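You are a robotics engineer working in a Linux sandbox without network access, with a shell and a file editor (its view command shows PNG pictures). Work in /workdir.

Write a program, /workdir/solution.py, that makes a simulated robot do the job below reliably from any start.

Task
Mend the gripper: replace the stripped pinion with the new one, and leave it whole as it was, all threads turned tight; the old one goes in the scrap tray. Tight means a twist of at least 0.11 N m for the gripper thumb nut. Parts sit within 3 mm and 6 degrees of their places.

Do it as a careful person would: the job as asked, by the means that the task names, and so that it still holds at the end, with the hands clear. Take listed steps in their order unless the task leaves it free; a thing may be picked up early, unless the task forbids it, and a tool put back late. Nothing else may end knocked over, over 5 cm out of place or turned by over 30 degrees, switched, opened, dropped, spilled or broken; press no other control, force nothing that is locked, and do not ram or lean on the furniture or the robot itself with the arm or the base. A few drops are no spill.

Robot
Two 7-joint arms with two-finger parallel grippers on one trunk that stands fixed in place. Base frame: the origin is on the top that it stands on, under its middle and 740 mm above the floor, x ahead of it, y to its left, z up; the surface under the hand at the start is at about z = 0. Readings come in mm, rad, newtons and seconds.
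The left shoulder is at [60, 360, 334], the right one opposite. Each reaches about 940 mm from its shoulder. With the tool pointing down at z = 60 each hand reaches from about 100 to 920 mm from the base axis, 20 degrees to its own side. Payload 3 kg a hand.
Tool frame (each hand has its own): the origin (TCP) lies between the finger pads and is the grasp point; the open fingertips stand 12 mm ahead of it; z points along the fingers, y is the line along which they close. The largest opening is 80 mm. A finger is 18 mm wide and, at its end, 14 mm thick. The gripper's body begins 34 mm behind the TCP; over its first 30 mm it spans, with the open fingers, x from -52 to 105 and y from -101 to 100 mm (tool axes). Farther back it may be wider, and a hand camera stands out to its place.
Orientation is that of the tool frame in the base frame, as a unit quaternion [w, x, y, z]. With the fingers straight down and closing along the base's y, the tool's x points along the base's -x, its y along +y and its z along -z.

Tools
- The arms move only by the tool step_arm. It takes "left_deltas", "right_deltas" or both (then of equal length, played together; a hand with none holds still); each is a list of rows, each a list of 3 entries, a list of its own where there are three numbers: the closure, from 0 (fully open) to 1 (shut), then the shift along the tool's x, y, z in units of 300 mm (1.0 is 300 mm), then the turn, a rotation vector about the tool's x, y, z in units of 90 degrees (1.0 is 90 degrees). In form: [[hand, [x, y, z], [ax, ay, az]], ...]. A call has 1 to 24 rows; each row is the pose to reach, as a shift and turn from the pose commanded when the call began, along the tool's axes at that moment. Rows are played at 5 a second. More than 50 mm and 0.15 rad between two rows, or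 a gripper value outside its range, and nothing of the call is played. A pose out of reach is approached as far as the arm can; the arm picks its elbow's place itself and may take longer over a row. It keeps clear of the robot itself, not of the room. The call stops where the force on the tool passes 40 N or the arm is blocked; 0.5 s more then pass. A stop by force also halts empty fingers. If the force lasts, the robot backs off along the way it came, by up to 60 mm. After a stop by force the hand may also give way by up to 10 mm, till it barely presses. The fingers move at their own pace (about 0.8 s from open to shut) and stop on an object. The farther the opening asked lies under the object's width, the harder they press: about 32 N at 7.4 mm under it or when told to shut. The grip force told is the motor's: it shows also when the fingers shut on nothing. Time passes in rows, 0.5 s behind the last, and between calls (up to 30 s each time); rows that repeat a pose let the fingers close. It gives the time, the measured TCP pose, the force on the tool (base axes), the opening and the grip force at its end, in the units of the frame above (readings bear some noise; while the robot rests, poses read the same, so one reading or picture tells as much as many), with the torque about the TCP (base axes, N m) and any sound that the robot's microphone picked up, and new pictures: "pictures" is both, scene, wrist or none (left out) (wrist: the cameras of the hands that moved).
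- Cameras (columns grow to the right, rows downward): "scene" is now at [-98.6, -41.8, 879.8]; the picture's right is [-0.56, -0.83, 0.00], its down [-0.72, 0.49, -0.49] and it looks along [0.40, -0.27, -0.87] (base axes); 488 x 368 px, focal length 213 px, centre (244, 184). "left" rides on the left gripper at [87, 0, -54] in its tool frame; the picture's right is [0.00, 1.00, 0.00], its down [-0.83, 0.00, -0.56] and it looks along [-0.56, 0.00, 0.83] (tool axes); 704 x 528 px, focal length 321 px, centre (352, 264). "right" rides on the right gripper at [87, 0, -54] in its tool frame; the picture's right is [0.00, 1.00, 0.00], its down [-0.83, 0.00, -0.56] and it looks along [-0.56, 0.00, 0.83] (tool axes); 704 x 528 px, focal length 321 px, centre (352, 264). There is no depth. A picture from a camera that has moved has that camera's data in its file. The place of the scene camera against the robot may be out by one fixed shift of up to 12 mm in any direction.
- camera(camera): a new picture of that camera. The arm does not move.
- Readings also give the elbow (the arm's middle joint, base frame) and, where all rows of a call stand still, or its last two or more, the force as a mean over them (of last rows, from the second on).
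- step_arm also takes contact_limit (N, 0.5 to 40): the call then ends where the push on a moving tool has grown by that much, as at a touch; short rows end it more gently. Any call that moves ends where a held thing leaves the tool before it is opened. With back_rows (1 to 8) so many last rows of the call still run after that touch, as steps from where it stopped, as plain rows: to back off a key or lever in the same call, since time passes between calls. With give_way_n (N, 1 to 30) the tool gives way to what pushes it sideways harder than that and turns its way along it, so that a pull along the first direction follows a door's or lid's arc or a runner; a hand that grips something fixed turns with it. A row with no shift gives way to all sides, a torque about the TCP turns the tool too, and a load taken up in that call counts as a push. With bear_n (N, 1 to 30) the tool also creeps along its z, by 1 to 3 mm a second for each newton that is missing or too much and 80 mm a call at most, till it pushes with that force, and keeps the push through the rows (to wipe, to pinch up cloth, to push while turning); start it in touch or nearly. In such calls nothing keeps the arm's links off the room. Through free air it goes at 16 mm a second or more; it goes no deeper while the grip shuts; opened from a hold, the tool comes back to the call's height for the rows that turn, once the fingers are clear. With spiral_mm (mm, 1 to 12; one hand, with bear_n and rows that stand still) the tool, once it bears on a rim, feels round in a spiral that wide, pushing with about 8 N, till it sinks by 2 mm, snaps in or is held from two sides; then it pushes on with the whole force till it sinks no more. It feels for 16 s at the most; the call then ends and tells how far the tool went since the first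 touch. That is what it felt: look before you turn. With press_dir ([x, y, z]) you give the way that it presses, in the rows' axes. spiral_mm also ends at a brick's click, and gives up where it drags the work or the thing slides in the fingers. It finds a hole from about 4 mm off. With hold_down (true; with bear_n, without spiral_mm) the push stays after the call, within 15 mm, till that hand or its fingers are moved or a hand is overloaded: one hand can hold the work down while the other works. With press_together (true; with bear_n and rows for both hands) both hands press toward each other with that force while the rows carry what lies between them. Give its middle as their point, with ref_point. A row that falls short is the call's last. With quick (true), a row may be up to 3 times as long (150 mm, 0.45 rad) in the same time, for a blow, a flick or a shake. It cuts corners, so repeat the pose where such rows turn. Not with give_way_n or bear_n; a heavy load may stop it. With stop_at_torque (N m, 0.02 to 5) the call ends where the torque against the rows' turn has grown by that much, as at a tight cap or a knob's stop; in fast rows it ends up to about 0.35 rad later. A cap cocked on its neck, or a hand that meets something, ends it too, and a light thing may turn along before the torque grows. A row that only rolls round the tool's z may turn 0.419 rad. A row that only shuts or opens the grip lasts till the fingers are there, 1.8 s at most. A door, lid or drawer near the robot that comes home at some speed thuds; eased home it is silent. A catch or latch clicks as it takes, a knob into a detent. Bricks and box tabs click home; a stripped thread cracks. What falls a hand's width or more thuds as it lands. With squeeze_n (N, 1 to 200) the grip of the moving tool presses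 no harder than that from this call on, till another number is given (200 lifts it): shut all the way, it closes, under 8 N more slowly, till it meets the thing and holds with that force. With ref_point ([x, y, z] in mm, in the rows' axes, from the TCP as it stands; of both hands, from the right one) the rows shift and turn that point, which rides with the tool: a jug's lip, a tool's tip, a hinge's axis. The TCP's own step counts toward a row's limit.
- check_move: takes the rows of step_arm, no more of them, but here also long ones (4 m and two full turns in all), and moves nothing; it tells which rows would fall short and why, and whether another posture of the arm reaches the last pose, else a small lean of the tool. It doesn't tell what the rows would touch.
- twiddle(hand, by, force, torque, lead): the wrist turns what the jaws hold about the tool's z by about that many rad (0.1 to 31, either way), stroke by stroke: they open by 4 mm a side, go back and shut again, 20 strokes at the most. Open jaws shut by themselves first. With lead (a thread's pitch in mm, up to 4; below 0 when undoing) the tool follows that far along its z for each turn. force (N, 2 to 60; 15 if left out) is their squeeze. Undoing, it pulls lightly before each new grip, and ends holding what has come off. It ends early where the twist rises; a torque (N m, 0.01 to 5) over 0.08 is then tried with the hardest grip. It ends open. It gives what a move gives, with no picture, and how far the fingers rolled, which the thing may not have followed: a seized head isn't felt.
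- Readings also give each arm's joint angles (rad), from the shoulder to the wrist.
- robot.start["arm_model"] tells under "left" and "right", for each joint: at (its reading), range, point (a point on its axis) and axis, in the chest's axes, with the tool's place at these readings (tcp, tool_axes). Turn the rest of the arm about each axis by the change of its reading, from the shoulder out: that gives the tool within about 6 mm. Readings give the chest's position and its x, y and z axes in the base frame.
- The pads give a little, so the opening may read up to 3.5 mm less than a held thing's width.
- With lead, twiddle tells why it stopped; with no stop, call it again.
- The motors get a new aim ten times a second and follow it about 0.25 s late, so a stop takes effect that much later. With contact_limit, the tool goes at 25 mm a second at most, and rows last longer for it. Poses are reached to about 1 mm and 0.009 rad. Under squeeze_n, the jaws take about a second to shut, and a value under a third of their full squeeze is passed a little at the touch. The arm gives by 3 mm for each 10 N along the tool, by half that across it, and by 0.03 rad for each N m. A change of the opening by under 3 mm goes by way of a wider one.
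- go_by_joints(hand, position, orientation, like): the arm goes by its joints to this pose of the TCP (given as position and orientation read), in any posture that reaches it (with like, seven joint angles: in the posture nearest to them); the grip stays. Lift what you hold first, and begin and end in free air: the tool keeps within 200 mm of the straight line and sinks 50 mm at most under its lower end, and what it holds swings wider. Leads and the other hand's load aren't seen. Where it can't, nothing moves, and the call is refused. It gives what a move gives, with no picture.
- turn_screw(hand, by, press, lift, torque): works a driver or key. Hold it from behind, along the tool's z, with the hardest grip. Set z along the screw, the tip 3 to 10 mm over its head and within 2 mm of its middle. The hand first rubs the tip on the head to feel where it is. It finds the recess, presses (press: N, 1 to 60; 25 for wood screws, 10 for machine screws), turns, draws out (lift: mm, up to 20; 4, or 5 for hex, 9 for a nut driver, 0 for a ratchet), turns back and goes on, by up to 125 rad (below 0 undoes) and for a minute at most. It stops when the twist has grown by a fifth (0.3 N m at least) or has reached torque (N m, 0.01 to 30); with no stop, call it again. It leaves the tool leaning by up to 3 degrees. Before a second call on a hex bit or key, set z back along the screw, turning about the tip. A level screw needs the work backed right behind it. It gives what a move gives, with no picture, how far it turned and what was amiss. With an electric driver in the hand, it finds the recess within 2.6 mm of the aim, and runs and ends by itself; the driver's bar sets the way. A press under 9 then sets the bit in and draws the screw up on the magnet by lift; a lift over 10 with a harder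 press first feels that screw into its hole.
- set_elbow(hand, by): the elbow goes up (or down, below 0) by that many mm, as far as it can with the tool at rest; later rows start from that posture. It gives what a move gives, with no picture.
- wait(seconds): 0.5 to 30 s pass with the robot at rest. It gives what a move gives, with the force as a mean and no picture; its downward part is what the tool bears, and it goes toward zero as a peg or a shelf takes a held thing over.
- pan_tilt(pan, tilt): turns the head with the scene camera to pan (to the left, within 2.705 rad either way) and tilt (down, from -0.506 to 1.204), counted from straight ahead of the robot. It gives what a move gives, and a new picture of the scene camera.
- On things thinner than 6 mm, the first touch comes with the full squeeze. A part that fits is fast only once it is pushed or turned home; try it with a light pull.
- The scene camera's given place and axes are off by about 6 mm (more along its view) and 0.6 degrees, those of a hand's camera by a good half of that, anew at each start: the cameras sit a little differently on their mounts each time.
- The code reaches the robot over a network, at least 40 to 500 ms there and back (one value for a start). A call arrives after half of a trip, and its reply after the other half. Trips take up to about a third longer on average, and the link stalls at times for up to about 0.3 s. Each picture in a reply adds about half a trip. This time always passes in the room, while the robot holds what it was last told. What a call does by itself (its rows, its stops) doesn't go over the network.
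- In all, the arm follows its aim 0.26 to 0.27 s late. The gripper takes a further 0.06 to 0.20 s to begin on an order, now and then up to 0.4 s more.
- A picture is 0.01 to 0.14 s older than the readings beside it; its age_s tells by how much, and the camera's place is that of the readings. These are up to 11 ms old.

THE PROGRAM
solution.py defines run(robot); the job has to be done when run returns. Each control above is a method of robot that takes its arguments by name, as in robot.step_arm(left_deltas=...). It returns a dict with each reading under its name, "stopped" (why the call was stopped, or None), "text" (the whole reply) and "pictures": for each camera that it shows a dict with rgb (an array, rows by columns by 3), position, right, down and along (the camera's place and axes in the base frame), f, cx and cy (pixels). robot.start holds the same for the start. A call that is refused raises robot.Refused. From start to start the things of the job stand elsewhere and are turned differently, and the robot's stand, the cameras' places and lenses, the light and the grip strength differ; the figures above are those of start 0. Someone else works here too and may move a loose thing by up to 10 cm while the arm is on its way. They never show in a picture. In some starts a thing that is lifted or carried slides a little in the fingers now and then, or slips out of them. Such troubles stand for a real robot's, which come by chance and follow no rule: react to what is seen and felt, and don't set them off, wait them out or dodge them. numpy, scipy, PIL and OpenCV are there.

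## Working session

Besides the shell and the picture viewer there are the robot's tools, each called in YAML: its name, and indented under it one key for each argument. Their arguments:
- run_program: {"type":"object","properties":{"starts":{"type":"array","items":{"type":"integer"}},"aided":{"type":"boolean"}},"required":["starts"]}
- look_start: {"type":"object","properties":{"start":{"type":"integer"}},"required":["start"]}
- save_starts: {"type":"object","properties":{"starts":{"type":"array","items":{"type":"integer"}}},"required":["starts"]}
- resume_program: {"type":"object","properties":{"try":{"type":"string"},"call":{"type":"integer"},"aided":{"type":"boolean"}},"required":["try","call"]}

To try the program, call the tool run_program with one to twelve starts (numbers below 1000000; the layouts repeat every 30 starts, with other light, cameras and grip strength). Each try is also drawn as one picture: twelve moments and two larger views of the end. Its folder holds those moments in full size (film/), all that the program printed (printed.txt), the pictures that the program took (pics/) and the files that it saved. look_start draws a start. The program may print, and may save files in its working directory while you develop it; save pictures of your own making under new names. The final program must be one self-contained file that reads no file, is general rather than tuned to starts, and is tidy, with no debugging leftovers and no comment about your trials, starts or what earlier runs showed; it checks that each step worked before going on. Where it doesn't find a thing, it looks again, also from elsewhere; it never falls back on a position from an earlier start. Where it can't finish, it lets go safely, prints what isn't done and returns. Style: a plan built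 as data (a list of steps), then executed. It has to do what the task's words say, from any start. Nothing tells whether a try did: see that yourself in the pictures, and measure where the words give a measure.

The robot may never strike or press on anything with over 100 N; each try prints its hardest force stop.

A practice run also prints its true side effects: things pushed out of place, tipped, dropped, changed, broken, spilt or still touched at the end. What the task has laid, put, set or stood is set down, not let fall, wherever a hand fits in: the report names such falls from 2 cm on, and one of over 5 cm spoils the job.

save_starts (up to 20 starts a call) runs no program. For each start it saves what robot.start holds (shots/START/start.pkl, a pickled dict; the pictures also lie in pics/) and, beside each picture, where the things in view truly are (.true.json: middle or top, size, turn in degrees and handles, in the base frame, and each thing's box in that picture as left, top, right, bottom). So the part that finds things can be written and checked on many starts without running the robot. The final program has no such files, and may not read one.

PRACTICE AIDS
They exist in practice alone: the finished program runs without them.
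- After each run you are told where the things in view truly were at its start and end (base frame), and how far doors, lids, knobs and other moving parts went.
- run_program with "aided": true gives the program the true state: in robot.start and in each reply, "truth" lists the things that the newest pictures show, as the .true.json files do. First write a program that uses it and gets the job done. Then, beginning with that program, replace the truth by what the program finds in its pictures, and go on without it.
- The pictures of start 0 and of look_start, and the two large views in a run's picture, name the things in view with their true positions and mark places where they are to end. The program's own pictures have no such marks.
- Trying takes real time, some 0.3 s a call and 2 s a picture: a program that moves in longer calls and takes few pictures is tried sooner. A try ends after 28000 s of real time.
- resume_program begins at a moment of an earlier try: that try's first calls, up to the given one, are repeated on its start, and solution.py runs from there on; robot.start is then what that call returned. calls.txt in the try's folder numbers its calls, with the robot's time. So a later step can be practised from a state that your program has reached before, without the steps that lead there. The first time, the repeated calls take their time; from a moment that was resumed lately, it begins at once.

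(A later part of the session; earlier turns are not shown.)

```bash
cd /workdir/dev; sed -n 1,420p src/d_job.py
```

```text
# ---------------------------------------------------------------- The job

LEAD = 1.0                              # the studs' pitch
TIGHT_TOP, LOOSE_TOP = 71.0, 77.0       # the top of a nut that is screwed home, and of one that lies on its thread
JAW_TOP = 94.0
PITCH_RADIUS = 15.0                     # the pinion's
HOVER = 135.0                           # a tool at this height carries any part over the jaws
SNUG, TIGHT = 0.09, (0.18, 0.15, 0.13)  # N m; the later ones serve where the fingers slip before the first


@dataclass(eq=False)
class Thing:
    name: str
    shape: Shape
    pose: np.ndarray = None
    known: bool = False         # its pose has been measured from close by


@dataclass(eq=False)
class Part(Thing):
    grip: tuple = None          # where the tool takes it, in its own frame
    width: float = 0            # between the fingers that hold it
    opening: float = 0          # of the fingers that come for it
    seat: np.ndarray = None     # its pose in the housing, as it is put in
    lead_in: float = 0          # how far above its seat it can first meet the housing
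    twist: float = 0            # how far it is turned to and fro when it catches on its way in
    play: tuple = None          # how far it may shift and turn in the fingers
    sections: list = None       # (width, largest slant, middles) of where it can be held if it lies awkwardly
    fitted: bool = True         # it sits in the housing
    tool: np.ndarray = None     # the tool's pose when it was last let go
    socket: np.ndarray = None   # the tool's pose when it was lifted out


def thumb_nut(name, y):
    return Part(name, NUT, grip=(0, 0, 16), width=23, opening=31, seat=flat(0, y, 61), lead_in=6,
                play=(0.5, 0, 3, 0, 0, 0), sections=[(23, PI, [(0, 0, 10.5)])])


def pinion(name, shape, fitted):
    return Part(name, shape, grip=(0, 0, 26.5), width=15, opening=27, seat=flat(0, 0, 36), lead_in=20, twist=0.17,
                play=(0.5, 0, 3, 0, 0, 0), sections=[(15, 0.55, [(0, 0, 17)]), (32.5, PI, [(0, 0, 5.2)])], fitted=fitted)


def area(half_x, half_y, z, x=0.0):
    """Points that cover a level oblong."""
    xs, ys = np.meshgrid(np.linspace(-half_x, half_x, int(half_x / 4) + 2), np.linspace(-half_y, half_y, int(half_y / 4) + 2))
    return ring(np.c_[xs.ravel() + x, ys.ravel()], z)


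TRAY_FLOOR = 4.0
HOUSING_TOPS = np.vstack([area(70, 31, 47), area(12, 50, 47), *(area(5, 9, JAW_TOP, x) for x in (-40.5, 40.5)),
                          *(ring(circle(3)[::4] + (0, y), 67) for y in (-40, 40))])
TRAY_TOPS = np.vstack([along_edges(sides(ring(oblong(60, 45), 24)), 6)[0], area(55, 40, TRAY_FLOOR)])


class Job:
    """What is known of the things, and the steps of the plan. A step that raises Fault may be run again."""

    def __init__(self, robot):
        self.hands = [Hand(robot, 'left'), Hand(robot, 'right')]
        self.hand = self.worker = None
        self.housing, self.tray = Thing('gripper housing', HOUSING), Thing('scrap tray', TRAY)
        self.nuts = [thumb_nut('first thumb nut', 40), thumb_nut('second thumb nut', -40)]
        self.bridge = Part('bearing bridge', BRIDGE, grip=(27, 0, 15.5), width=27, opening=38, seat=flat(0, 0, 47, PI / 2),
                           lead_in=20, twist=0.025, play=(3, 0, 3, 0, 0.1, 0),
                           sections=[(27, 0.8, [(x, 0, 4) for x in range(-39, 40, 13)])])
        self.old, self.new = pinion('stripped pinion', OLD_PINION, True), pinion('new pinion', NEW_PINION, False)
        self.parts = [*self.nuts, self.bridge, self.old, self.new]
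        self.jaws = [Part('jaw', JAW, grip=(41, 0, 91), width=18, opening=32, seat=flat(0, 0, 0, yaw)) for yaw in (0, PI)]
        self.bench = self.home = self.jaw_homes = None
        self.bad_spots, self.bad_grips = [], []

    # ---- Getting about

    def loose(self):
        return [part for part in self.parts if not part.fitted and part is not self.hand.load]

    def obstacles(self, without=()):
        """The tops of what stands on the bench. Fitted parts count as a piece of the housing."""
        fitted = [carry(part.seat, part.shape.points[::5]) for part in self.parts if part.fitted]
        tops = [(self.housing, np.vstack([HOUSING_TOPS, *fitted])), (self.tray, TRAY_TOPS),
                *((part, part.shape.points[::5]) for part in self.loose())]
        return np.vstack([self.bench.tops] + [carry(thing.pose, top) for thing, top in tops if thing not in without])

    def way(self, goal, opening, then=()):
        """A clear path to the goal, as low as may be, from which the arm can go on to `then`; None if there is none.

        Where the arm is too cramped to rise or sink, it does so farther out in the open.
        """
        hand, tops = self.hand, self.obstacles()
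        pace = 28 if hand.load else 40

        def clear(poses):
            return all(hand.clearance(pose, max(opening, hand.opening), tops) >= 6 for pose in poses)

        for first, last in product([hand.aim, *hand.eased(hand.aim)], [goal, *hand.eased(goal)]):
            for height in (0, 70, HOVER, 180, 240, 320, 400):
                start, end = (raised(pose, max(0, height - pose[2, 3])) for pose in (first, last))
                if clear([start, *hand.line(start, end, pace)]):
                    break
            stops = [hand.aim, first, start, end, last, goal]
            legs = [hand.line(a, b, pace) if not np.allclose(a, b) else [] for a, b in zip(stops, stops[1:])]
            path = sum(legs, []) or [goal]
            if clear(legs[0] + legs[-1]) and hand.reaches([*path, *then]):
                return path
        return None

    def travel(self, goal, opening=None):
        path = self.way(goal, opening or self.hand.opening)
        if path is None:
            raise Fault('the arm finds no way')
        self.hand.follow(path, opening)
        self.hand.raise_elbow()

    @staticmethod
    def hover(goal):
        """The pose from which the tool goes straight down to the goal."""
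        return drawn_back(goal, HOVER - goal[2, 3] if goal[2, 3] > 55 else 50)

    def choose(self, goals, opening, without=(), like=None, margin=4, cost=lambda goal: 0):
        """The easiest of the tool poses that is clear of obstacles and within reach; None if there is none."""
        hand, tops = self.hand, self.obstacles(without)
        like = hand.yaw(hand.aim if like is None else like)
        options, failed = [], []
        for goal in goals:
            lean = tilt(goal @ pointing((0, 0, 0), 0))
            twist = abs(hand.yaw(goal) - hand.easy_yaw(goal[:3, 3]))
            stretch = hand.polar(drawn_back(goal, 170)[:3, 3])[0]
            if lean < 0.8 and twist < 2.65 and 230 < stretch < 795 and (room := hand.clearance(goal, opening, tops)) >= margin:
                options.append((8 * abs(hand.yaw(goal) - like) + 10 * max(twist - 1.8, 0) + 80 * lean + cost(goal)
                                + 0.6 * max(290 - stretch, stretch - 760, 0) - min(room, 22), goal))
        for _, goal in sorted(options, key=lambda option: option[0]):
            if len(failed) < 24 and not any(alike(goal, other, 30, 0.2) for other in failed):
                if self.way(self.hover(goal), opening, then=[raised(goal, -8)]):
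                    return goal
                failed.append(goal)
        return None

    def retreat(self):
        """Bring the hand high over the bench, and let the arm unwind there."""
        hand = self.hand
        for goal in (hand.rest, *(raised(hand.aim, max(height - hand.aim[2, 3], 0)) for height in (350, 280, 220))):
            if path := self.way(goal, hand.opening):
                hand.follow(path)
                hand.unwind()
                return
        raise Fault('the arm finds no way up')

    def use(self, hand):
        """Make this the hand that works, with the other one swung out of its way."""
        if hand is not self.hand:
            if self.hand is not None:
                if self.hand.load:
                    self.put_down()
                self.retreat()
            idle = self.hands[hand is self.hands[0]]
            idle.go(pointing(idle.point(700, idle.outward * 2.1, 430), idle.outward * 2.1))
            self.hand = hand
            hand.go(hand.rest)
        if abs(hand.joints[2]) > 1.3:
            self.retreat()
        if not hand.calibrated:
            self.calibrate()

    # ---- Finding things

    def look_at(self, point, above, turn=0.0):
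        """A view from about `above` mm over the point, with the hand turned from its bearing; None if out of reach."""
        hand, tops = self.hand, self.obstacles()
        opening = hand.opening if hand.load else Hand.OPEN
        distance, bearing, z = hand.polar(point)
        for back, widest in ((0, PI), (70, 1.1), (150, 0.9)):
            x, y, _ = hand.point(np.clip(distance - back, 300, 760), np.clip(bearing, -widest, widest), 0)
            height = z + above + norm(point[:2] - (x, y))
            goals = (pointing((x, y, min(height + higher, 400)), bearing + turn + slant)
                     for higher, slant in product((0, 50, 110, 190, 280), (0, 0.35, -0.35)))
            for goal in islice((goal for goal in goals if hand.clearance(goal, opening, tops) >= 12), 3):
                if path := self.way(goal, opening):
                    hand.follow(path, opening)
                    return hand.look()
        return None

    def views_of(self, point, stands):
        """What views of the point can be had from the stands, given by height and turn."""
        return list(filter(None, (self.look_at(point, *stand) for stand in stands)))

    def track(self, thing, view):
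        """Measure a thing that is thought to stand near its known pose. Tells whether the view bears it out."""
        if view is None:
            return False
        shape, pose = thing.shape, thing.pose
        matches = [fit([view], shape, pose, ON_LEVEL if shape.period else (10, 10, 0, 0, 0, 0), NEAR)]
        for _, rough in view.sightings(shape)[:2]:
            if apart(rough, pose) < (130 if thing in (self.housing, self.tray) else 25):
                turn = wrap(heading(rough) - heading(pose), shape.period) if shape.period else 0
                start = flat(*rough[:2, 3], pose[2, 3], turn) @ frame(-pose[:3, 3]) @ pose
                matches.append(fit([view], shape, start, ON_LEVEL if shape.period else (10, 10, 0, 0, 0, 0),
                                   WIDE if shape.radius > 40 else NEAR))
        match = best(matches)
        if match.good:
            equals = [match.pose @ turn for turn in self.turns(thing)] if shape.period else [match.pose]
            thing.pose = min(equals, key=lambda other: norm(rotvec(inv(pose) @ other)))
        return match.good

    def search(self, thing):
        """Rough poses of what could be the thing, seen from more and more places round where it last was."""
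        last, tried = thing.pose, []
        for x, y, above, turn in ((0, 0, 170, 0), (0, 0, 300, 1), (0, 0, 300, -1), (-120, 0, 380, 0),
                                  (0, 260, 380, 0), (0, -260, 380, 0), (130, 0, 380, 0)):
            view = self.look_at(np.r_[last[:2, 3] + (x, y), 0], above, turn)
            seen = [s for s in view.sightings(thing.shape) if apart(s[1], last) < 450 and self.bench.holds(s[1])] if view else []
            for _, rough in sorted(seen, key=lambda s: apart(s[1], last) / 600 - s[0])[:2]:
                if all(apart(rough, other) > 40 for other in tried):
                    tried.append(rough)
                    yield rough

    def find(self, thing):
        """Look for a thing till it is found and measured."""
        last, thing.known = thing.pose, False
        if isinstance(thing, Part):
            if any(self.examine(thing, rough[:3, 3]) for rough in chain([last], self.search(thing))):
                return
        else:
            for rough in self.search(thing):
                thing.pose = flat(*rough[:3, 3], heading(last) + wrap(heading(rough) - heading(last), PI))
                if self.track(thing, self.look_at(rough[:3, 3], 170)):
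                    return
                thing.pose = last
        raise Fault(f'the {thing.name} is not to be found')

    def locate(self, part):
        """Find a loose part unless its pose is known, with the other hand's camera if need be."""
        if not (part.known or part.fitted or part is self.hand.load):
            try:
                self.find(part)
            except Fault:
                self.use(self.other_hand())
                self.find(part)

    def examine(self, part, point):
        """Look from several sides for a loose part near the point, and measure how it lies. Tells whether it is there."""
        shape, views, point = part.shape, [], point * (1, 1, 0)
        taken = [carry(self.housing.pose @ other.seat if other.fitted else other.pose, shape.middle)
                 for other in self.parts if other.shape is shape and other is not part]
        for turns in ((0, 1.1, -1.1), (-2.3 * self.hand.outward,)):
            views += self.views_of(point, [(100, turn) for turn in turns])
            if len(views) > 1 and (match := recognise(views, shape, point, taken)):
                break
        else:
            return False
        pose = match.pose
        if apart(pose, frame(point)) > 50:
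            return self.examine(part, pose[:3, 3])
        if apart(pose, self.housing.pose) < 130:
            any(self.track(self.housing, view) for view in views)
        if tilt(pose) < 0.1 and abs(pose[2, 3]) < 2.5:
            pose = fit(views, shape, flat(*pose[:2, 3], 0, heading(pose)), ON_LEVEL).pose
        offset = inv(self.housing.pose @ part.seat) @ pose
        part.fitted = (norm(offset[:2, 3]) < 2.5 and offset[2, 3] < 2.5 and tilt(offset) < 0.1
                       and (part is not self.bridge or abs(wrap(heading(offset), PI)) < 0.06))
        part.pose, part.known = pose, True
        return True

    def approach(self, thing, goals, opening=None, **options):
        """Hover over the best of the tool poses that `goals` gives for the thing, and look once more.

        Gives that pose, set right by what was seen, and the view; None if no pose is within reach.
        """
        confirmed = False
        for _ in range(4):
            before = thing.pose
            goal = self.choose(goals(), opening or self.hand.opening, **options)
            if goal is None:
                return None, None
            self.travel(self.hover(goal), opening)
            view = self.hand.look()
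            if not (self.track(thing, view) or confirmed):
                self.find(thing)
                confirmed = apart(before, thing.pose) < 3
            elif alike(before, thing.pose, 10, 0.3):
                return thing.pose @ inv(before) @ goal, view
        raise Fault(f'the {thing.name} does not stay in its place')

    def approach_housing(self, goals, opening=None, **options):
        goal, view = self.approach(self.housing, goals, opening, without=[self.housing], **options)
        if goal is None:
            self.worker = self.hand if self.hand.load else self.other_hand()
            raise Fault('the hand cannot reach into the housing')
        return goal, view

    # ---- Handling parts

    def descend(self, goal, last=32):
        """Bring the open fingers down round a part, feeling their way for the last stretch."""
        hand = self.hand
        near = drawn_back(goal, last)
        hand.go(near, pace=25)
        hand.settle(near)
        if hand.go(hand.aim @ inv(near) @ goal, pace=5, contact_limit=5):
            raise Fault('the fingers met something on their way down')
        hand.settle(goal)

    def grasp(self, part, pose, goal, width=None):
        self.descend(goal, 42 if part.fitted else 32)
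        self.hand.close_on(part, width)
        self.lift(part, pose)

    def lift(self, part, pose):
        """Raise the part that the fingers have closed on; off the housing, with a feel for whether it catches."""
        hand = self.hand
        hand.load, hand.hold = part, inv(hand.pose) @ pose
        hand.hold[1, 3] = 0
        if part is self.bridge:
            hand.hold[:3, :3] = flat(0, 0, 0, -wrap(heading(hand.hold), PI))[:3, :3] @ hand.hold[:3, :3]
        start = hand.aim
        if apart(start, self.housing.pose) < 100:
            if hand.go(raised(start, part.lead_in + 4), pace=4, contact_limit=2.5):
                hand.go(start, pace=3, contact_limit=5)
                self.let_go()
                raise Fault(f'the {part.name} does not come out')
        if part.fitted:
            part.fitted, part.socket = False, start
        hand.go(raised(start, max(self.hover(start)[2, 3], hand.aim[2, 3]) - start[2, 3]), pace=15)

    def rise(self):
        self.hand.go(self.hover(self.hand.aim), pace=20)

    def let_go(self):
        hand = self.hand
        part, hand.load = hand.load, None
        part.pose, part.tool = hand.pose @ hand.hold, hand.aim
        hand.follow([hand.aim] * 2, max(part.opening, hand.held + 8))
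        self.rise()

    def check_hold(self, view):
        """See how the load sits in the fingers; it may have slid."""
        hand = self.hand
        match = fit([view], hand.load.shape, hand.pose @ hand.hold, hand.load.play, axes=hand.pose)
        if match.quality > 0.7 * hand.load.shape.fair:
            hand.hold = inv(hand.pose) @ match.pose

    @staticmethod
    def turns(thing):
        """The turns about its own axis that leave a thing as it is."""
        return [flat(0, 0, 0, yaw) for yaw in np.arange(0, 6.28, thing.shape.period or PI / 12)]

    def between_jaws(self, part, goals):
        """Leave out the tool poses whose fingers would meet the jaws."""
        return [goal for goal in goals if part not in (self.old, self.new)
                or abs(wrap(heading(goal) - heading(self.housing.pose), PI)) < 0.7]

    def take_out(self, part):
        def goals():
            return self.between_jaws(part, [self.housing.pose @ part.seat @ turn @ pointing(part.grip, 0)
                                            for turn in self.turns(part)])

        goal, _ = self.approach_housing(goals, part.opening)
        self.grasp(part, self.housing.pose @ part.seat, goal)

    def pick_up(self, part):
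        """Pick up a loose part, by its usual grip if it stands free and upright. Tells whether the hand reaches it."""
        def untried(goals):
            return [goal for goal in goals if not any(alike(goal, bad, 8, 0.3) for bad in self.bad_grips)]

        def usual():
            return untried(part.pose @ turn @ pointing(part.grip, 0, pitch)
                           for turn in self.turns(part) for pitch in (0, 0.25, -0.25) if tilt(part.pose) < 0.1)

        def awkward():
            rolls = (0, 0.25, -0.25) if part is self.bridge else (0,)
            tools = [part.pose @ turn @ pointing((0, 0, 0), 0, pitch) @ frame(turn=(roll, 0, 0)) for turn in self.turns(part)
                     for pitch in np.arange(-21, 21) * 0.15 for roll in rolls if abs(pitch) <= slant]
            return untried(drawn_back(frame(part.pose[:3, :3] @ middle) @ tool, depth)
                           for tool in tools if tool[2, 2] < -0.69 for middle in middles for depth in (9, 11.5, 13.5))

        def insecurity(goal):
            depth = norm(carry(part.pose, middles) - goal[:3, 3], axis=1).min()
            return 5 * depth + 130 * tilt(inv(part.pose) @ goal @ pointing((0, 0, 0), 0))

        if part is self.hand.load:
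            return True
        self.locate(part)
        width = part.width
        goal, _ = self.approach(part, usual, part.opening + 4, without=[part], like=part.tool)
        for section in part.sections:
            if goal is None:
                width, slant, middles = section
                goal, _ = self.approach(part, awkward, width + 9, without=[part], margin=1.5, cost=insecurity)
        if goal is not None:
            self.bad_grips.append(goal)
            part.known = False
            self.grasp(part, part.pose, goal, width)
            self.bad_grips.clear()
        return goal is not None

    def held_square(self):
        """Tells whether the load is held by its usual grip."""
        hand = self.hand
        return any(alike(inv(hand.hold), turn @ pointing(hand.load.grip, 0), 3, 0.05) for turn in self.turns(hand.load))

    def lower(self, goal):
        """Lower the load till it touches, and let go of it if that is at about the level expected."""
        hand = self.hand
        touched = (hand.go(raised(goal, 10), pace=5, contact_limit=4)
                   or hand.go(raised(goal, -12), pace=2.5, contact_limit=2.5))
        if not touched or hand.pose[2, 3] > goal[2, 3] + (8 if self.held_square() else 16):
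            hand.go(self.hover(goal), pace=15)
            raise Fault(f'the {hand.load.name} did not come to rest')
        self.let_go()

    def spots(self, part):
        """Bare places for a part, the handiest first."""
        cells, need = self.bench.cells[::3, ::3].reshape(-1, 3), max(part.shape.radius + 12, 42)
        free = (self.bench.room[::3, ::3].ravel() >= need) & (cells[:, 0] > 140)
        taken = [(self.housing.pose, 100), (self.tray.pose, 80), *((pose, 10) for pose in self.bad_spots),
                 *((other.pose, other.shape.radius + 15) for other in self.loose())]
        for pose, radius in taken:
            free &= norm(cells[:, :2] - pose[:2, 3], axis=1) >= radius + need
        cost = norm(cells[:, :2] - self.housing.pose[:2, 3], axis=1) + 0.5 * norm(cells[:, :2] - self.hand.aim[:2, 3], axis=1)
```

```bash
cd /workdir/dev; sed -n 420,815p src/d_job.py
```

```text
        cost = norm(cells[:, :2] - self.housing.pose[:2, 3], axis=1) + 0.5 * norm(cells[:, :2] - self.hand.aim[:2, 3], axis=1)
        for hand in self.hands:
            distance = norm(cells[:, :2] - hand.shoulder, axis=1)
            cost += 4 * np.maximum(330 - distance, 0) + 4 * np.maximum(distance - 720, 0)
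        cost += 2 * np.maximum(80 - self.bench.room[::3, ::3].ravel(), 0)
        for _ in range(12):
            if free.any():
                spot = cells[np.where(free, cost, np.inf).argmin()]
                free &= norm(cells - spot, axis=1) > 35
                yield flat(*spot)

    def put_down(self):
        """Stand the load on a bare place of the bench, as nearly upright as the hand can lean."""
        hand, part = self.hand, self.hand.load
        self.check_hold(hand.look())
        upright = np.arctan2(hand.hold[0, 2], -hand.hold[2, 2])
        pitches = dict.fromkeys(np.clip(upright, -0.45 * share, 0.75 * share) for share in (1, 0.7, 0))
        for pitch, spot in product(pitches, self.spots(part)):
            goal = self.choose([hand.standing(spot, yaw, pitch) for yaw in np.arange(16) * PI / 8], hand.held + 12, margin=15)
            if goal is not None:
                self.travel(self.hover(goal))
                self.bad_spots.append(spot)
                self.lower(goal)
                self.bad_spots.pop()
                part.known = False
                if tilt(part.pose) < 0.06:
                    part.pose = flat(*part.pose[:2, 3], 0, heading(part.pose))
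                    part.known = self.track(part, hand.look())
                return
        raise Fault(f'there is no room for the {part.name}')

    def other_hand(self):
        return self.hands[self.hand is self.hands[0]]

    def fetch(self, part):
        """Get a loose part into the working hand, held square. The other hand may have to bring it."""
        for _ in range(6):
            if not self.pick_up(part):
                self.use(self.other_hand())
            elif self.held_square() and tilt(part.pose) < 0.01 and self.hand is self.worker:
                return
            else:
                self.put_down()
                self.use(self.worker)
        raise Fault(f'the {part.name} cannot be picked up')

    def put_in(self, part):
        """Lower the held part onto its seat, feeling round for it if it does not go in at once."""
        hand = self.hand

        def upright(turn):
            seat = self.housing.pose @ part.seat @ turn
            tool = pointing((0, 0, 0), heading(seat @ inv(hand.hold)))
            return frame(seat[:3, 3] - carry(tool, hand.hold[:3, 3])) @ tool

        def short():
            return (hand.pose @ hand.hold)[2, 3] - part.seat[2, 3]

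        for width in (1.0, 1.6, 2.4):
            goal, view = self.approach_housing(lambda: self.between_jaws(part, map(upright, self.turns(part))), like=part.socket)
            self.check_hold(view)
            if tilt(hand.hold @ pointing((0, 0, 0), 0)) > 0.07:
                raise Fault(f'the {part.name} has tipped in the fingers')
            goal = min(map(upright, self.turns(part)), key=lambda tool: norm(rotvec(inv(goal) @ tool)))
            above = raised(goal, part.lead_in + 5)
            hand.go(above, pace=15)
            hand.settle(above)
            hand.go(raised(hand.aim, -part.lead_in - 9), pace=2.5, contact_limit=3)
            for _ in range(3):
                if short() > 2:
                    hand.rub(goal, width, part.twist * np.sqrt(width))
            if short() <= 3.2:
                self.let_go()
                part.fitted = True
                return
            hand.go(raised(hand.aim, above[2, 3] - hand.aim[2, 3]), pace=3)
            hand.go(self.hover(goal), pace=15)
        raise Fault(f'the {part.name} does not go onto its seat')

    def check_seat(self, part, view):
        """How high the view shows the part over its seat; None if it does not show it there."""
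        seat = self.housing.pose @ part.seat
        freedom = (0.3, 0.3, 6, 0, 0, 0.1 if part.shape.period else 0)
        match = best([fit([view], part.shape, raised(seat, dz), freedom) for dz in (-4, 2)])
        return match.pose[2, 3] - seat[2, 3] if match.good else None

    def housing_views(self):
        """Views from over the housing's middle: along the bridge, and then at more and more of a slant to it."""
        def goals():
            return [self.housing.pose @ pointing((0, 0, HOVER), yaw + side) for yaw in slants for side in (PI / 2, -PI / 2)]

        for slants in ((0, 0.3, -0.3), (0.5,), (-0.5,), (0.9, -0.9), (1.5,)):
            goal, view = self.approach(self.housing, goals, Hand.OPEN, without=[self.housing])
            if goal is not None:
                yield view

    # ---- Jaws

    def jaw_places(self):
        """How far out each jaw stands on its track."""
        places = [None, None]
        for view in self.housing_views():
            for k, jaw in enumerate(self.jaws):
                track = self.housing.pose @ jaw.seat
                match = best([fit([view], JAW, track @ frame((x, 0, 0)), (3, 0.5, 0, 0, 0, 0), NEAR[1:], track)
                              for x in (0, -3, 3, -6, 6, -10, 10)])
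                if match.good and places[k] is None:
                    jaw.pose, places[k] = match.pose, (inv(track) @ match.pose)[0, 3]
            if None not in places:
                return np.array(places)
        raise Fault('the jaws are not to be made out')

    def shift_jaw(self, jaw, place, by, twist):
        """Grip a jaw and slide it outward by so much; with it, turn the housing by the twist."""
        hand = self.hand

        def goals():
            return [self.housing.pose @ jaw.seat @ frame((place, 0, 0)) @ pointing(jaw.grip, yaw) for yaw in (0, PI)]

        goal, _ = self.approach_housing(goals, jaw.opening)
        self.descend(goal, 20)
        hand.close_on(jaw)
        track = self.housing.pose @ jaw.seat
        moves = [track @ flat(0, 0, 0, t * twist) @ frame((t * by, 0, 0)) @ inv(track) for t in np.arange(1, 9) / 8]
        end = moves[-1] @ hand.pose
        hand.follow([move @ hand.aim for move in moves])
        hand.settle(end)
        self.housing.pose = self.housing.pose @ flat(0, 0, 0, twist)
        hand.go(opening=jaw.opening)
        self.rise()

    # ---- Thumb nuts

    def at_nut(self, nut):
        """Bring the open fingers round a nut on its stud. Gives the strokes that turn it."""
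        hand = self.hand

        def tool(yaw, top=TIGHT_TOP):
            return pointing((*(self.housing.pose @ nut.seat)[:2, 3], top + 2), yaw)

        def grid():
            return hand.easy_yaw(tool(0)[:3, 3]) + np.arange(-12, 13) * 0.2

        _, view = self.approach_housing(lambda: [tool(yaw) for yaw in grid()], nut.opening)
        height = self.check_seat(nut, view)
        if height is None or height > 3:
            nut.fitted, nut.known, nut.pose = False, False, flat(*tool(0)[:2, 3], 0)
            raise Fault(f'the {nut.name} is not on its stud')
        top = np.clip(LOOSE_TOP + height, TIGHT_TOP, LOOSE_TOP)

        yaws, tops, now = grid(), self.obstacles([self.housing]), hand.yaw(hand.aim)
        clear = [hand.clearance(tool(yaw), nut.opening, tops) >= 12 for yaw in yaws]
        within_reach = cache(lambda k: hand.reaches(hand.line(hand.aim, raised(tool(yaws[k]), 60)) + [raised(tool(yaws[k]), -8)]))
        spans = [range(k, k + n + 1) for n in (16, 12, 9, 7, 5, 4, 3) for k in range(len(yaws) - n)]
        for span in sorted(spans, key=lambda span: (-len(span), abs(yaws[span].mean() - now))):
            if all(clear[k] for k in span) and all(within_reach(k) for k in [span[0], span[-1], *span[1:-1]]):
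                goal = tool(yaws[span].mean(), top)
                self.travel(self.hover(goal))
                self.descend(goal)
                return Strokes(hand, nut, top, yaws[span[0]], yaws[span[-1]])
        self.worker = self.other_hand()
        raise Fault(f'there is no room to turn the {nut.name}')

    def break_loose(self, strokes):
        """Start a tight nut with a short stroke, and see that the housing has not turned along."""
        before = heading(self.housing.pose)
        strokes.stroke(0.45, 0.08)
        if self.track(self.housing, self.hand.look()) and wrap(heading(self.housing.pose) - before) > 0.3:
            strokes.stroke(-0.45, 0.08)
            raise Fault(f'the {strokes.nut.name} does not come loose')

    def unscrew(self, nut):
        """Undo a nut and lift it off."""
        strokes = self.at_nut(nut)
        if strokes.top < TIGHT_TOP + 1.5:
            self.break_loose(strokes)
        for turns in ((LOOSE_TOP - strokes.top) / LEAD + 0.5, 1, 1):
            strokes.wind(turns, 0.4)
            if strokes.is_free():
                self.lift(nut, self.hand.pose @ inv(pointing((0, 0, nut.grip[2] + 2), 0)))
                return
        raise Fault(f'the {nut.name} does not come off')

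    # ---- Steps of the plan

    def survey(self):
        """Find the housing, the tray and the new pinion from above, and map the bench."""
        things = [self.housing, self.tray, self.new]
        for hand in self.hands:
            hand.go(raised(hand.aim, max(400 - hand.aim[2, 3], 0)), Hand.OPEN)
        views = []
        for shift, yaw in ((0, 0), (-110, 0.4), (110, -0.4)):
            for hand in self.hands:
                for pitch in (0, 0.4):
                    place = (300 + abs(shift) / 3, (240 + shift) * hand.outward, 400)
                    hand.go(pointing(place, 0, pitch) @ flat(0, 0, 0, yaw))
                    views.append(hand.look())
            for thing in things:
                centre = flat(300, 0, 0) if self.housing.pose is None else self.housing.pose
                seen = [sighting for view in views for sighting in view.sightings(thing.shape)]
                thing.pose = max(seen, key=lambda s: s[0] - apart(s[1], centre) / 2000, default=(0, None))[1]
            if all(thing.pose is not None for thing in things):
                break
        else:
            raise Fault('not in sight: ' + ', '.join(thing.name for thing in things if thing.pose is None))
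        self.bench = Bench(views, self.housing.pose)

        def handiness(hand):
            housing, *others = (hand.polar(thing.pose[:3, 3])[0] for thing in things)
            return -max(abs(housing - 565), 155), sum(200 < distance < 790 for distance in others), -abs(housing - 540)

        self.worker = max(self.hands, key=handiness)

    def calibrate(self):
        """Measure the housing from several sides, and with it how the camera sits on the hand."""
        hand, housing = self.hand, self.housing
        if not self.track(housing, self.look_at(housing.pose[:3, 3], 210)):
            self.find(housing)
        views = [hand.look(), *self.views_of(housing.pose[:3, 3], ((190, -1.2), (HOVER, -1.2), (HOVER, 0), (HOVER, 1.2)))]
        match = fit(views, HOUSING, housing.pose, ON_LEVEL, (20, 10, 5, 3, 2, 2), calibrate=True)
        if len(views) < 3 or match.quality < HOUSING.fair + 0.1:
            raise Fault('the views of the housing do not agree')
        housing.pose, hand.mount, hand.calibrated = match.pose, match.mount, True

    def note_state(self):
        """Note how the gripper stands, so that it can be left so."""
        self.use(self.worker)
        self.jaw_homes = self.jaw_places()
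        self.home = self.housing.pose

    def restore(self):
        """Bring the jaws back to their places and the housing to its heading, if the work has shifted them."""
        self.use(self.worker)
        for rounds_left in range(4, -1, -1):
            places = self.jaw_places()
            shifts, twist = self.jaw_homes - places, wrap(heading(self.home) - heading(self.housing.pose))
            k = abs(shifts).argmax()
            if abs(shifts[k]) < (1.2 if rounds_left else 2.2) and abs(twist) < (0.2 if rounds_left else 0.4):
                self.new.seat = flat(0, 0, self.new.seat[2, 3], places.mean() / PITCH_RADIUS)
                return
            if rounds_left:
                self.shift_jaw(self.jaws[k], places[k], shifts[k], np.clip(twist, -0.4, 0.4) * (abs(twist) > 0.1))
        raise Fault('the jaws do not stay in their places')

    def remove(self, part):
        """Take a nut or the bridge off the housing and lay it on the bench."""
        self.locate(part)
        self.use(self.worker)
        if part.fitted:
            (self.unscrew if part in self.nuts else self.take_out)(part)
            self.put_down()
            self.locate(part)
        if tilt(part.pose) > 0.01 or apart(part.pose, self.housing.pose) < 120:
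            self.fetch(part)
            self.put_down()

    def in_tray(self, part):
        """Look whether the part lies in the tray."""
        view = self.look_at(self.tray.pose[:3, 3], 130)
        if not self.track(self.tray, view):
            self.find(self.tray)
            view = self.hand.look()
        floor = view.draw([carry(self.tray.pose, prism(oblong(50, 35), TRAY_FLOOR, 12))], fine=1) > 0
        return (floor & (view.colours[part.shape.colour] > 0)).sum() > 0.35 * view.cover(part.shape, self.tray.pose).sum()

    def scrap(self, part):
        """Take the part out and set it down in the tray; the other hand takes over if that is too far."""
        def goals():
            return [self.hand.standing(self.tray.pose @ flat(x, 0, TRAY_FLOOR), heading(self.tray.pose) + yaw, pitch)
                    for x in (0, 18, -18) for yaw in np.arange(12) * PI / 6 for pitch in (0, 0.25, -0.25)]

        if not (part.fitted or part.known) and apart(part.pose, self.tray.pose) < 150 and self.in_tray(part):
            return
        for _ in range(3):
            self.locate(part)
            if part.fitted:
                self.use(self.worker)
                self.take_out(part)
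            elif not self.pick_up(part):
                self.use(self.other_hand())
                continue
            goal, _ = self.approach(self.tray, goals, without=[self.tray])
            if goal is not None:
                self.lower(goal)
                part.known = False
                if self.in_tray(part):
                    return
                raise Fault(f'the {part.name} is not in the tray')
            self.put_down()
            self.use(self.other_hand())
        raise Fault(f'the {part.name} cannot be brought to the tray')

    def install(self, part):
        """Put a loose part on its seat in the housing."""
        self.locate(part)
        self.use(self.worker)
        if not part.fitted:
            self.fetch(part)
            self.put_in(part)
        if part not in self.nuts and not any(view.share(part.shape, self.housing.pose @ part.seat) > 0.4
                                             for view in self.housing_views()):
            part.fitted = part.known = False
            raise Fault(f'the {part.name} is not on its seat')

    def run_down(self, nut):
        """Screw a nut on till it is snug."""
        self.install(nut)
        snug = self.at_nut(nut).draw_up()
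        self.rise()
        if not snug:
            raise Fault(f'the {nut.name} does not draw up')

    def tighten(self, nut):
        """Give a snug nut its twist, in strokes so short that the housing cannot be spun round."""
        self.install(nut)
        strokes = self.at_nut(nut)
        for twist in TIGHT:
            if strokes.top < TIGHT_TOP + 1.2 and strokes.stroke(-0.4, 0.08, stop_at_torque=twist):
                self.rise()
                return
            strokes.draw_up()
        raise Fault(f'the {nut.name} does not come tight')

    def inspect(self):
        unsure = self.nuts
        for view in self.housing_views():
            heights = [self.check_seat(nut, view) for nut in unsure]
            unsure = [nut for nut, height in zip(unsure, heights) if height is None or LOOSE_TOP + height > TIGHT_TOP + 1.5]
            if not unsure:
                return
        raise Fault(f'the {unsure[0].name} is not screwed home')

    def recover(self):
        """After a fault: empty the hand without dropping anything, and bring it into free air."""
        hand = self.hand
        if hand is None:
            return
        if not hand.load:
            hand.go(opening=max(hand.opening, min(hand.width + 8, Hand.OPEN)))
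        height = HOVER if apart(hand.aim, self.housing.pose) < 150 else 70
        if hand.aim[2, 3] < height - 1:
            ways = [hand.line(hand.aim, raised(hand.aim, height - hand.aim[2, 3]) @ frame(turn=lean), 15)
                    for lean in np.vstack([np.zeros(3), 0.2 * np.eye(3), -0.2 * np.eye(3)])]
            hand.follow(next(filter(hand.reaches, ways), ways[0]))
        if hand.load and abs(hand.joints[2]) < 1.3:
            self.put_down()
        self.retreat()
        if hand.load:
            self.put_down()


ATTEMPTS = 5


def make_plan(job):
    first, second = job.nuts
    return [('find the things on the bench', job.survey),
            ('note how the gripper stands', job.note_state),
            ('take off the first thumb nut', job.remove, first),
            ('take off the second thumb nut', job.remove, second),
            ('take off the bearing bridge', job.remove, job.bridge),
            ('put the stripped pinion in the scrap tray', job.scrap, job.old),
            ('line up the jaws', job.restore),
            ('put in the new pinion', job.install, job.new),
            ('put on the bearing bridge', job.install, job.bridge),
            ('screw on the first thumb nut', job.run_down, first),
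            ('screw on the second thumb nut', job.run_down, second),
            ('tighten the first thumb nut', job.tighten, first),
            ('tighten the second thumb nut', job.tighten, second),
            ('leave the jaws as they were', job.restore),
            ('check the mended gripper', job.inspect),
            ('take the hands away', job.retreat)]


def attempt(robot, title, action, *arguments):
    """Tells whether the action went through."""
    try:
        action(*arguments)
    except (Fault, ValueError, robot.Refused) as fault:
        print(f'Could not {title}: {fault}')
        return False
    return True


def run(robot):
    job = Job(robot)
    plan = make_plan(job)
    for number, step in enumerate(plan):
        for _ in range(ATTEMPTS):
            if attempt(robot, *step):
                break
            any(attempt(robot, 'free the hand', job.recover) for _ in range(3))
        else:
            print('Not done:', '; '.join(title for title, *_ in plan[number:]))
            return
    print('The gripper is mended, and the stripped pinion is in the scrap tray.')
```

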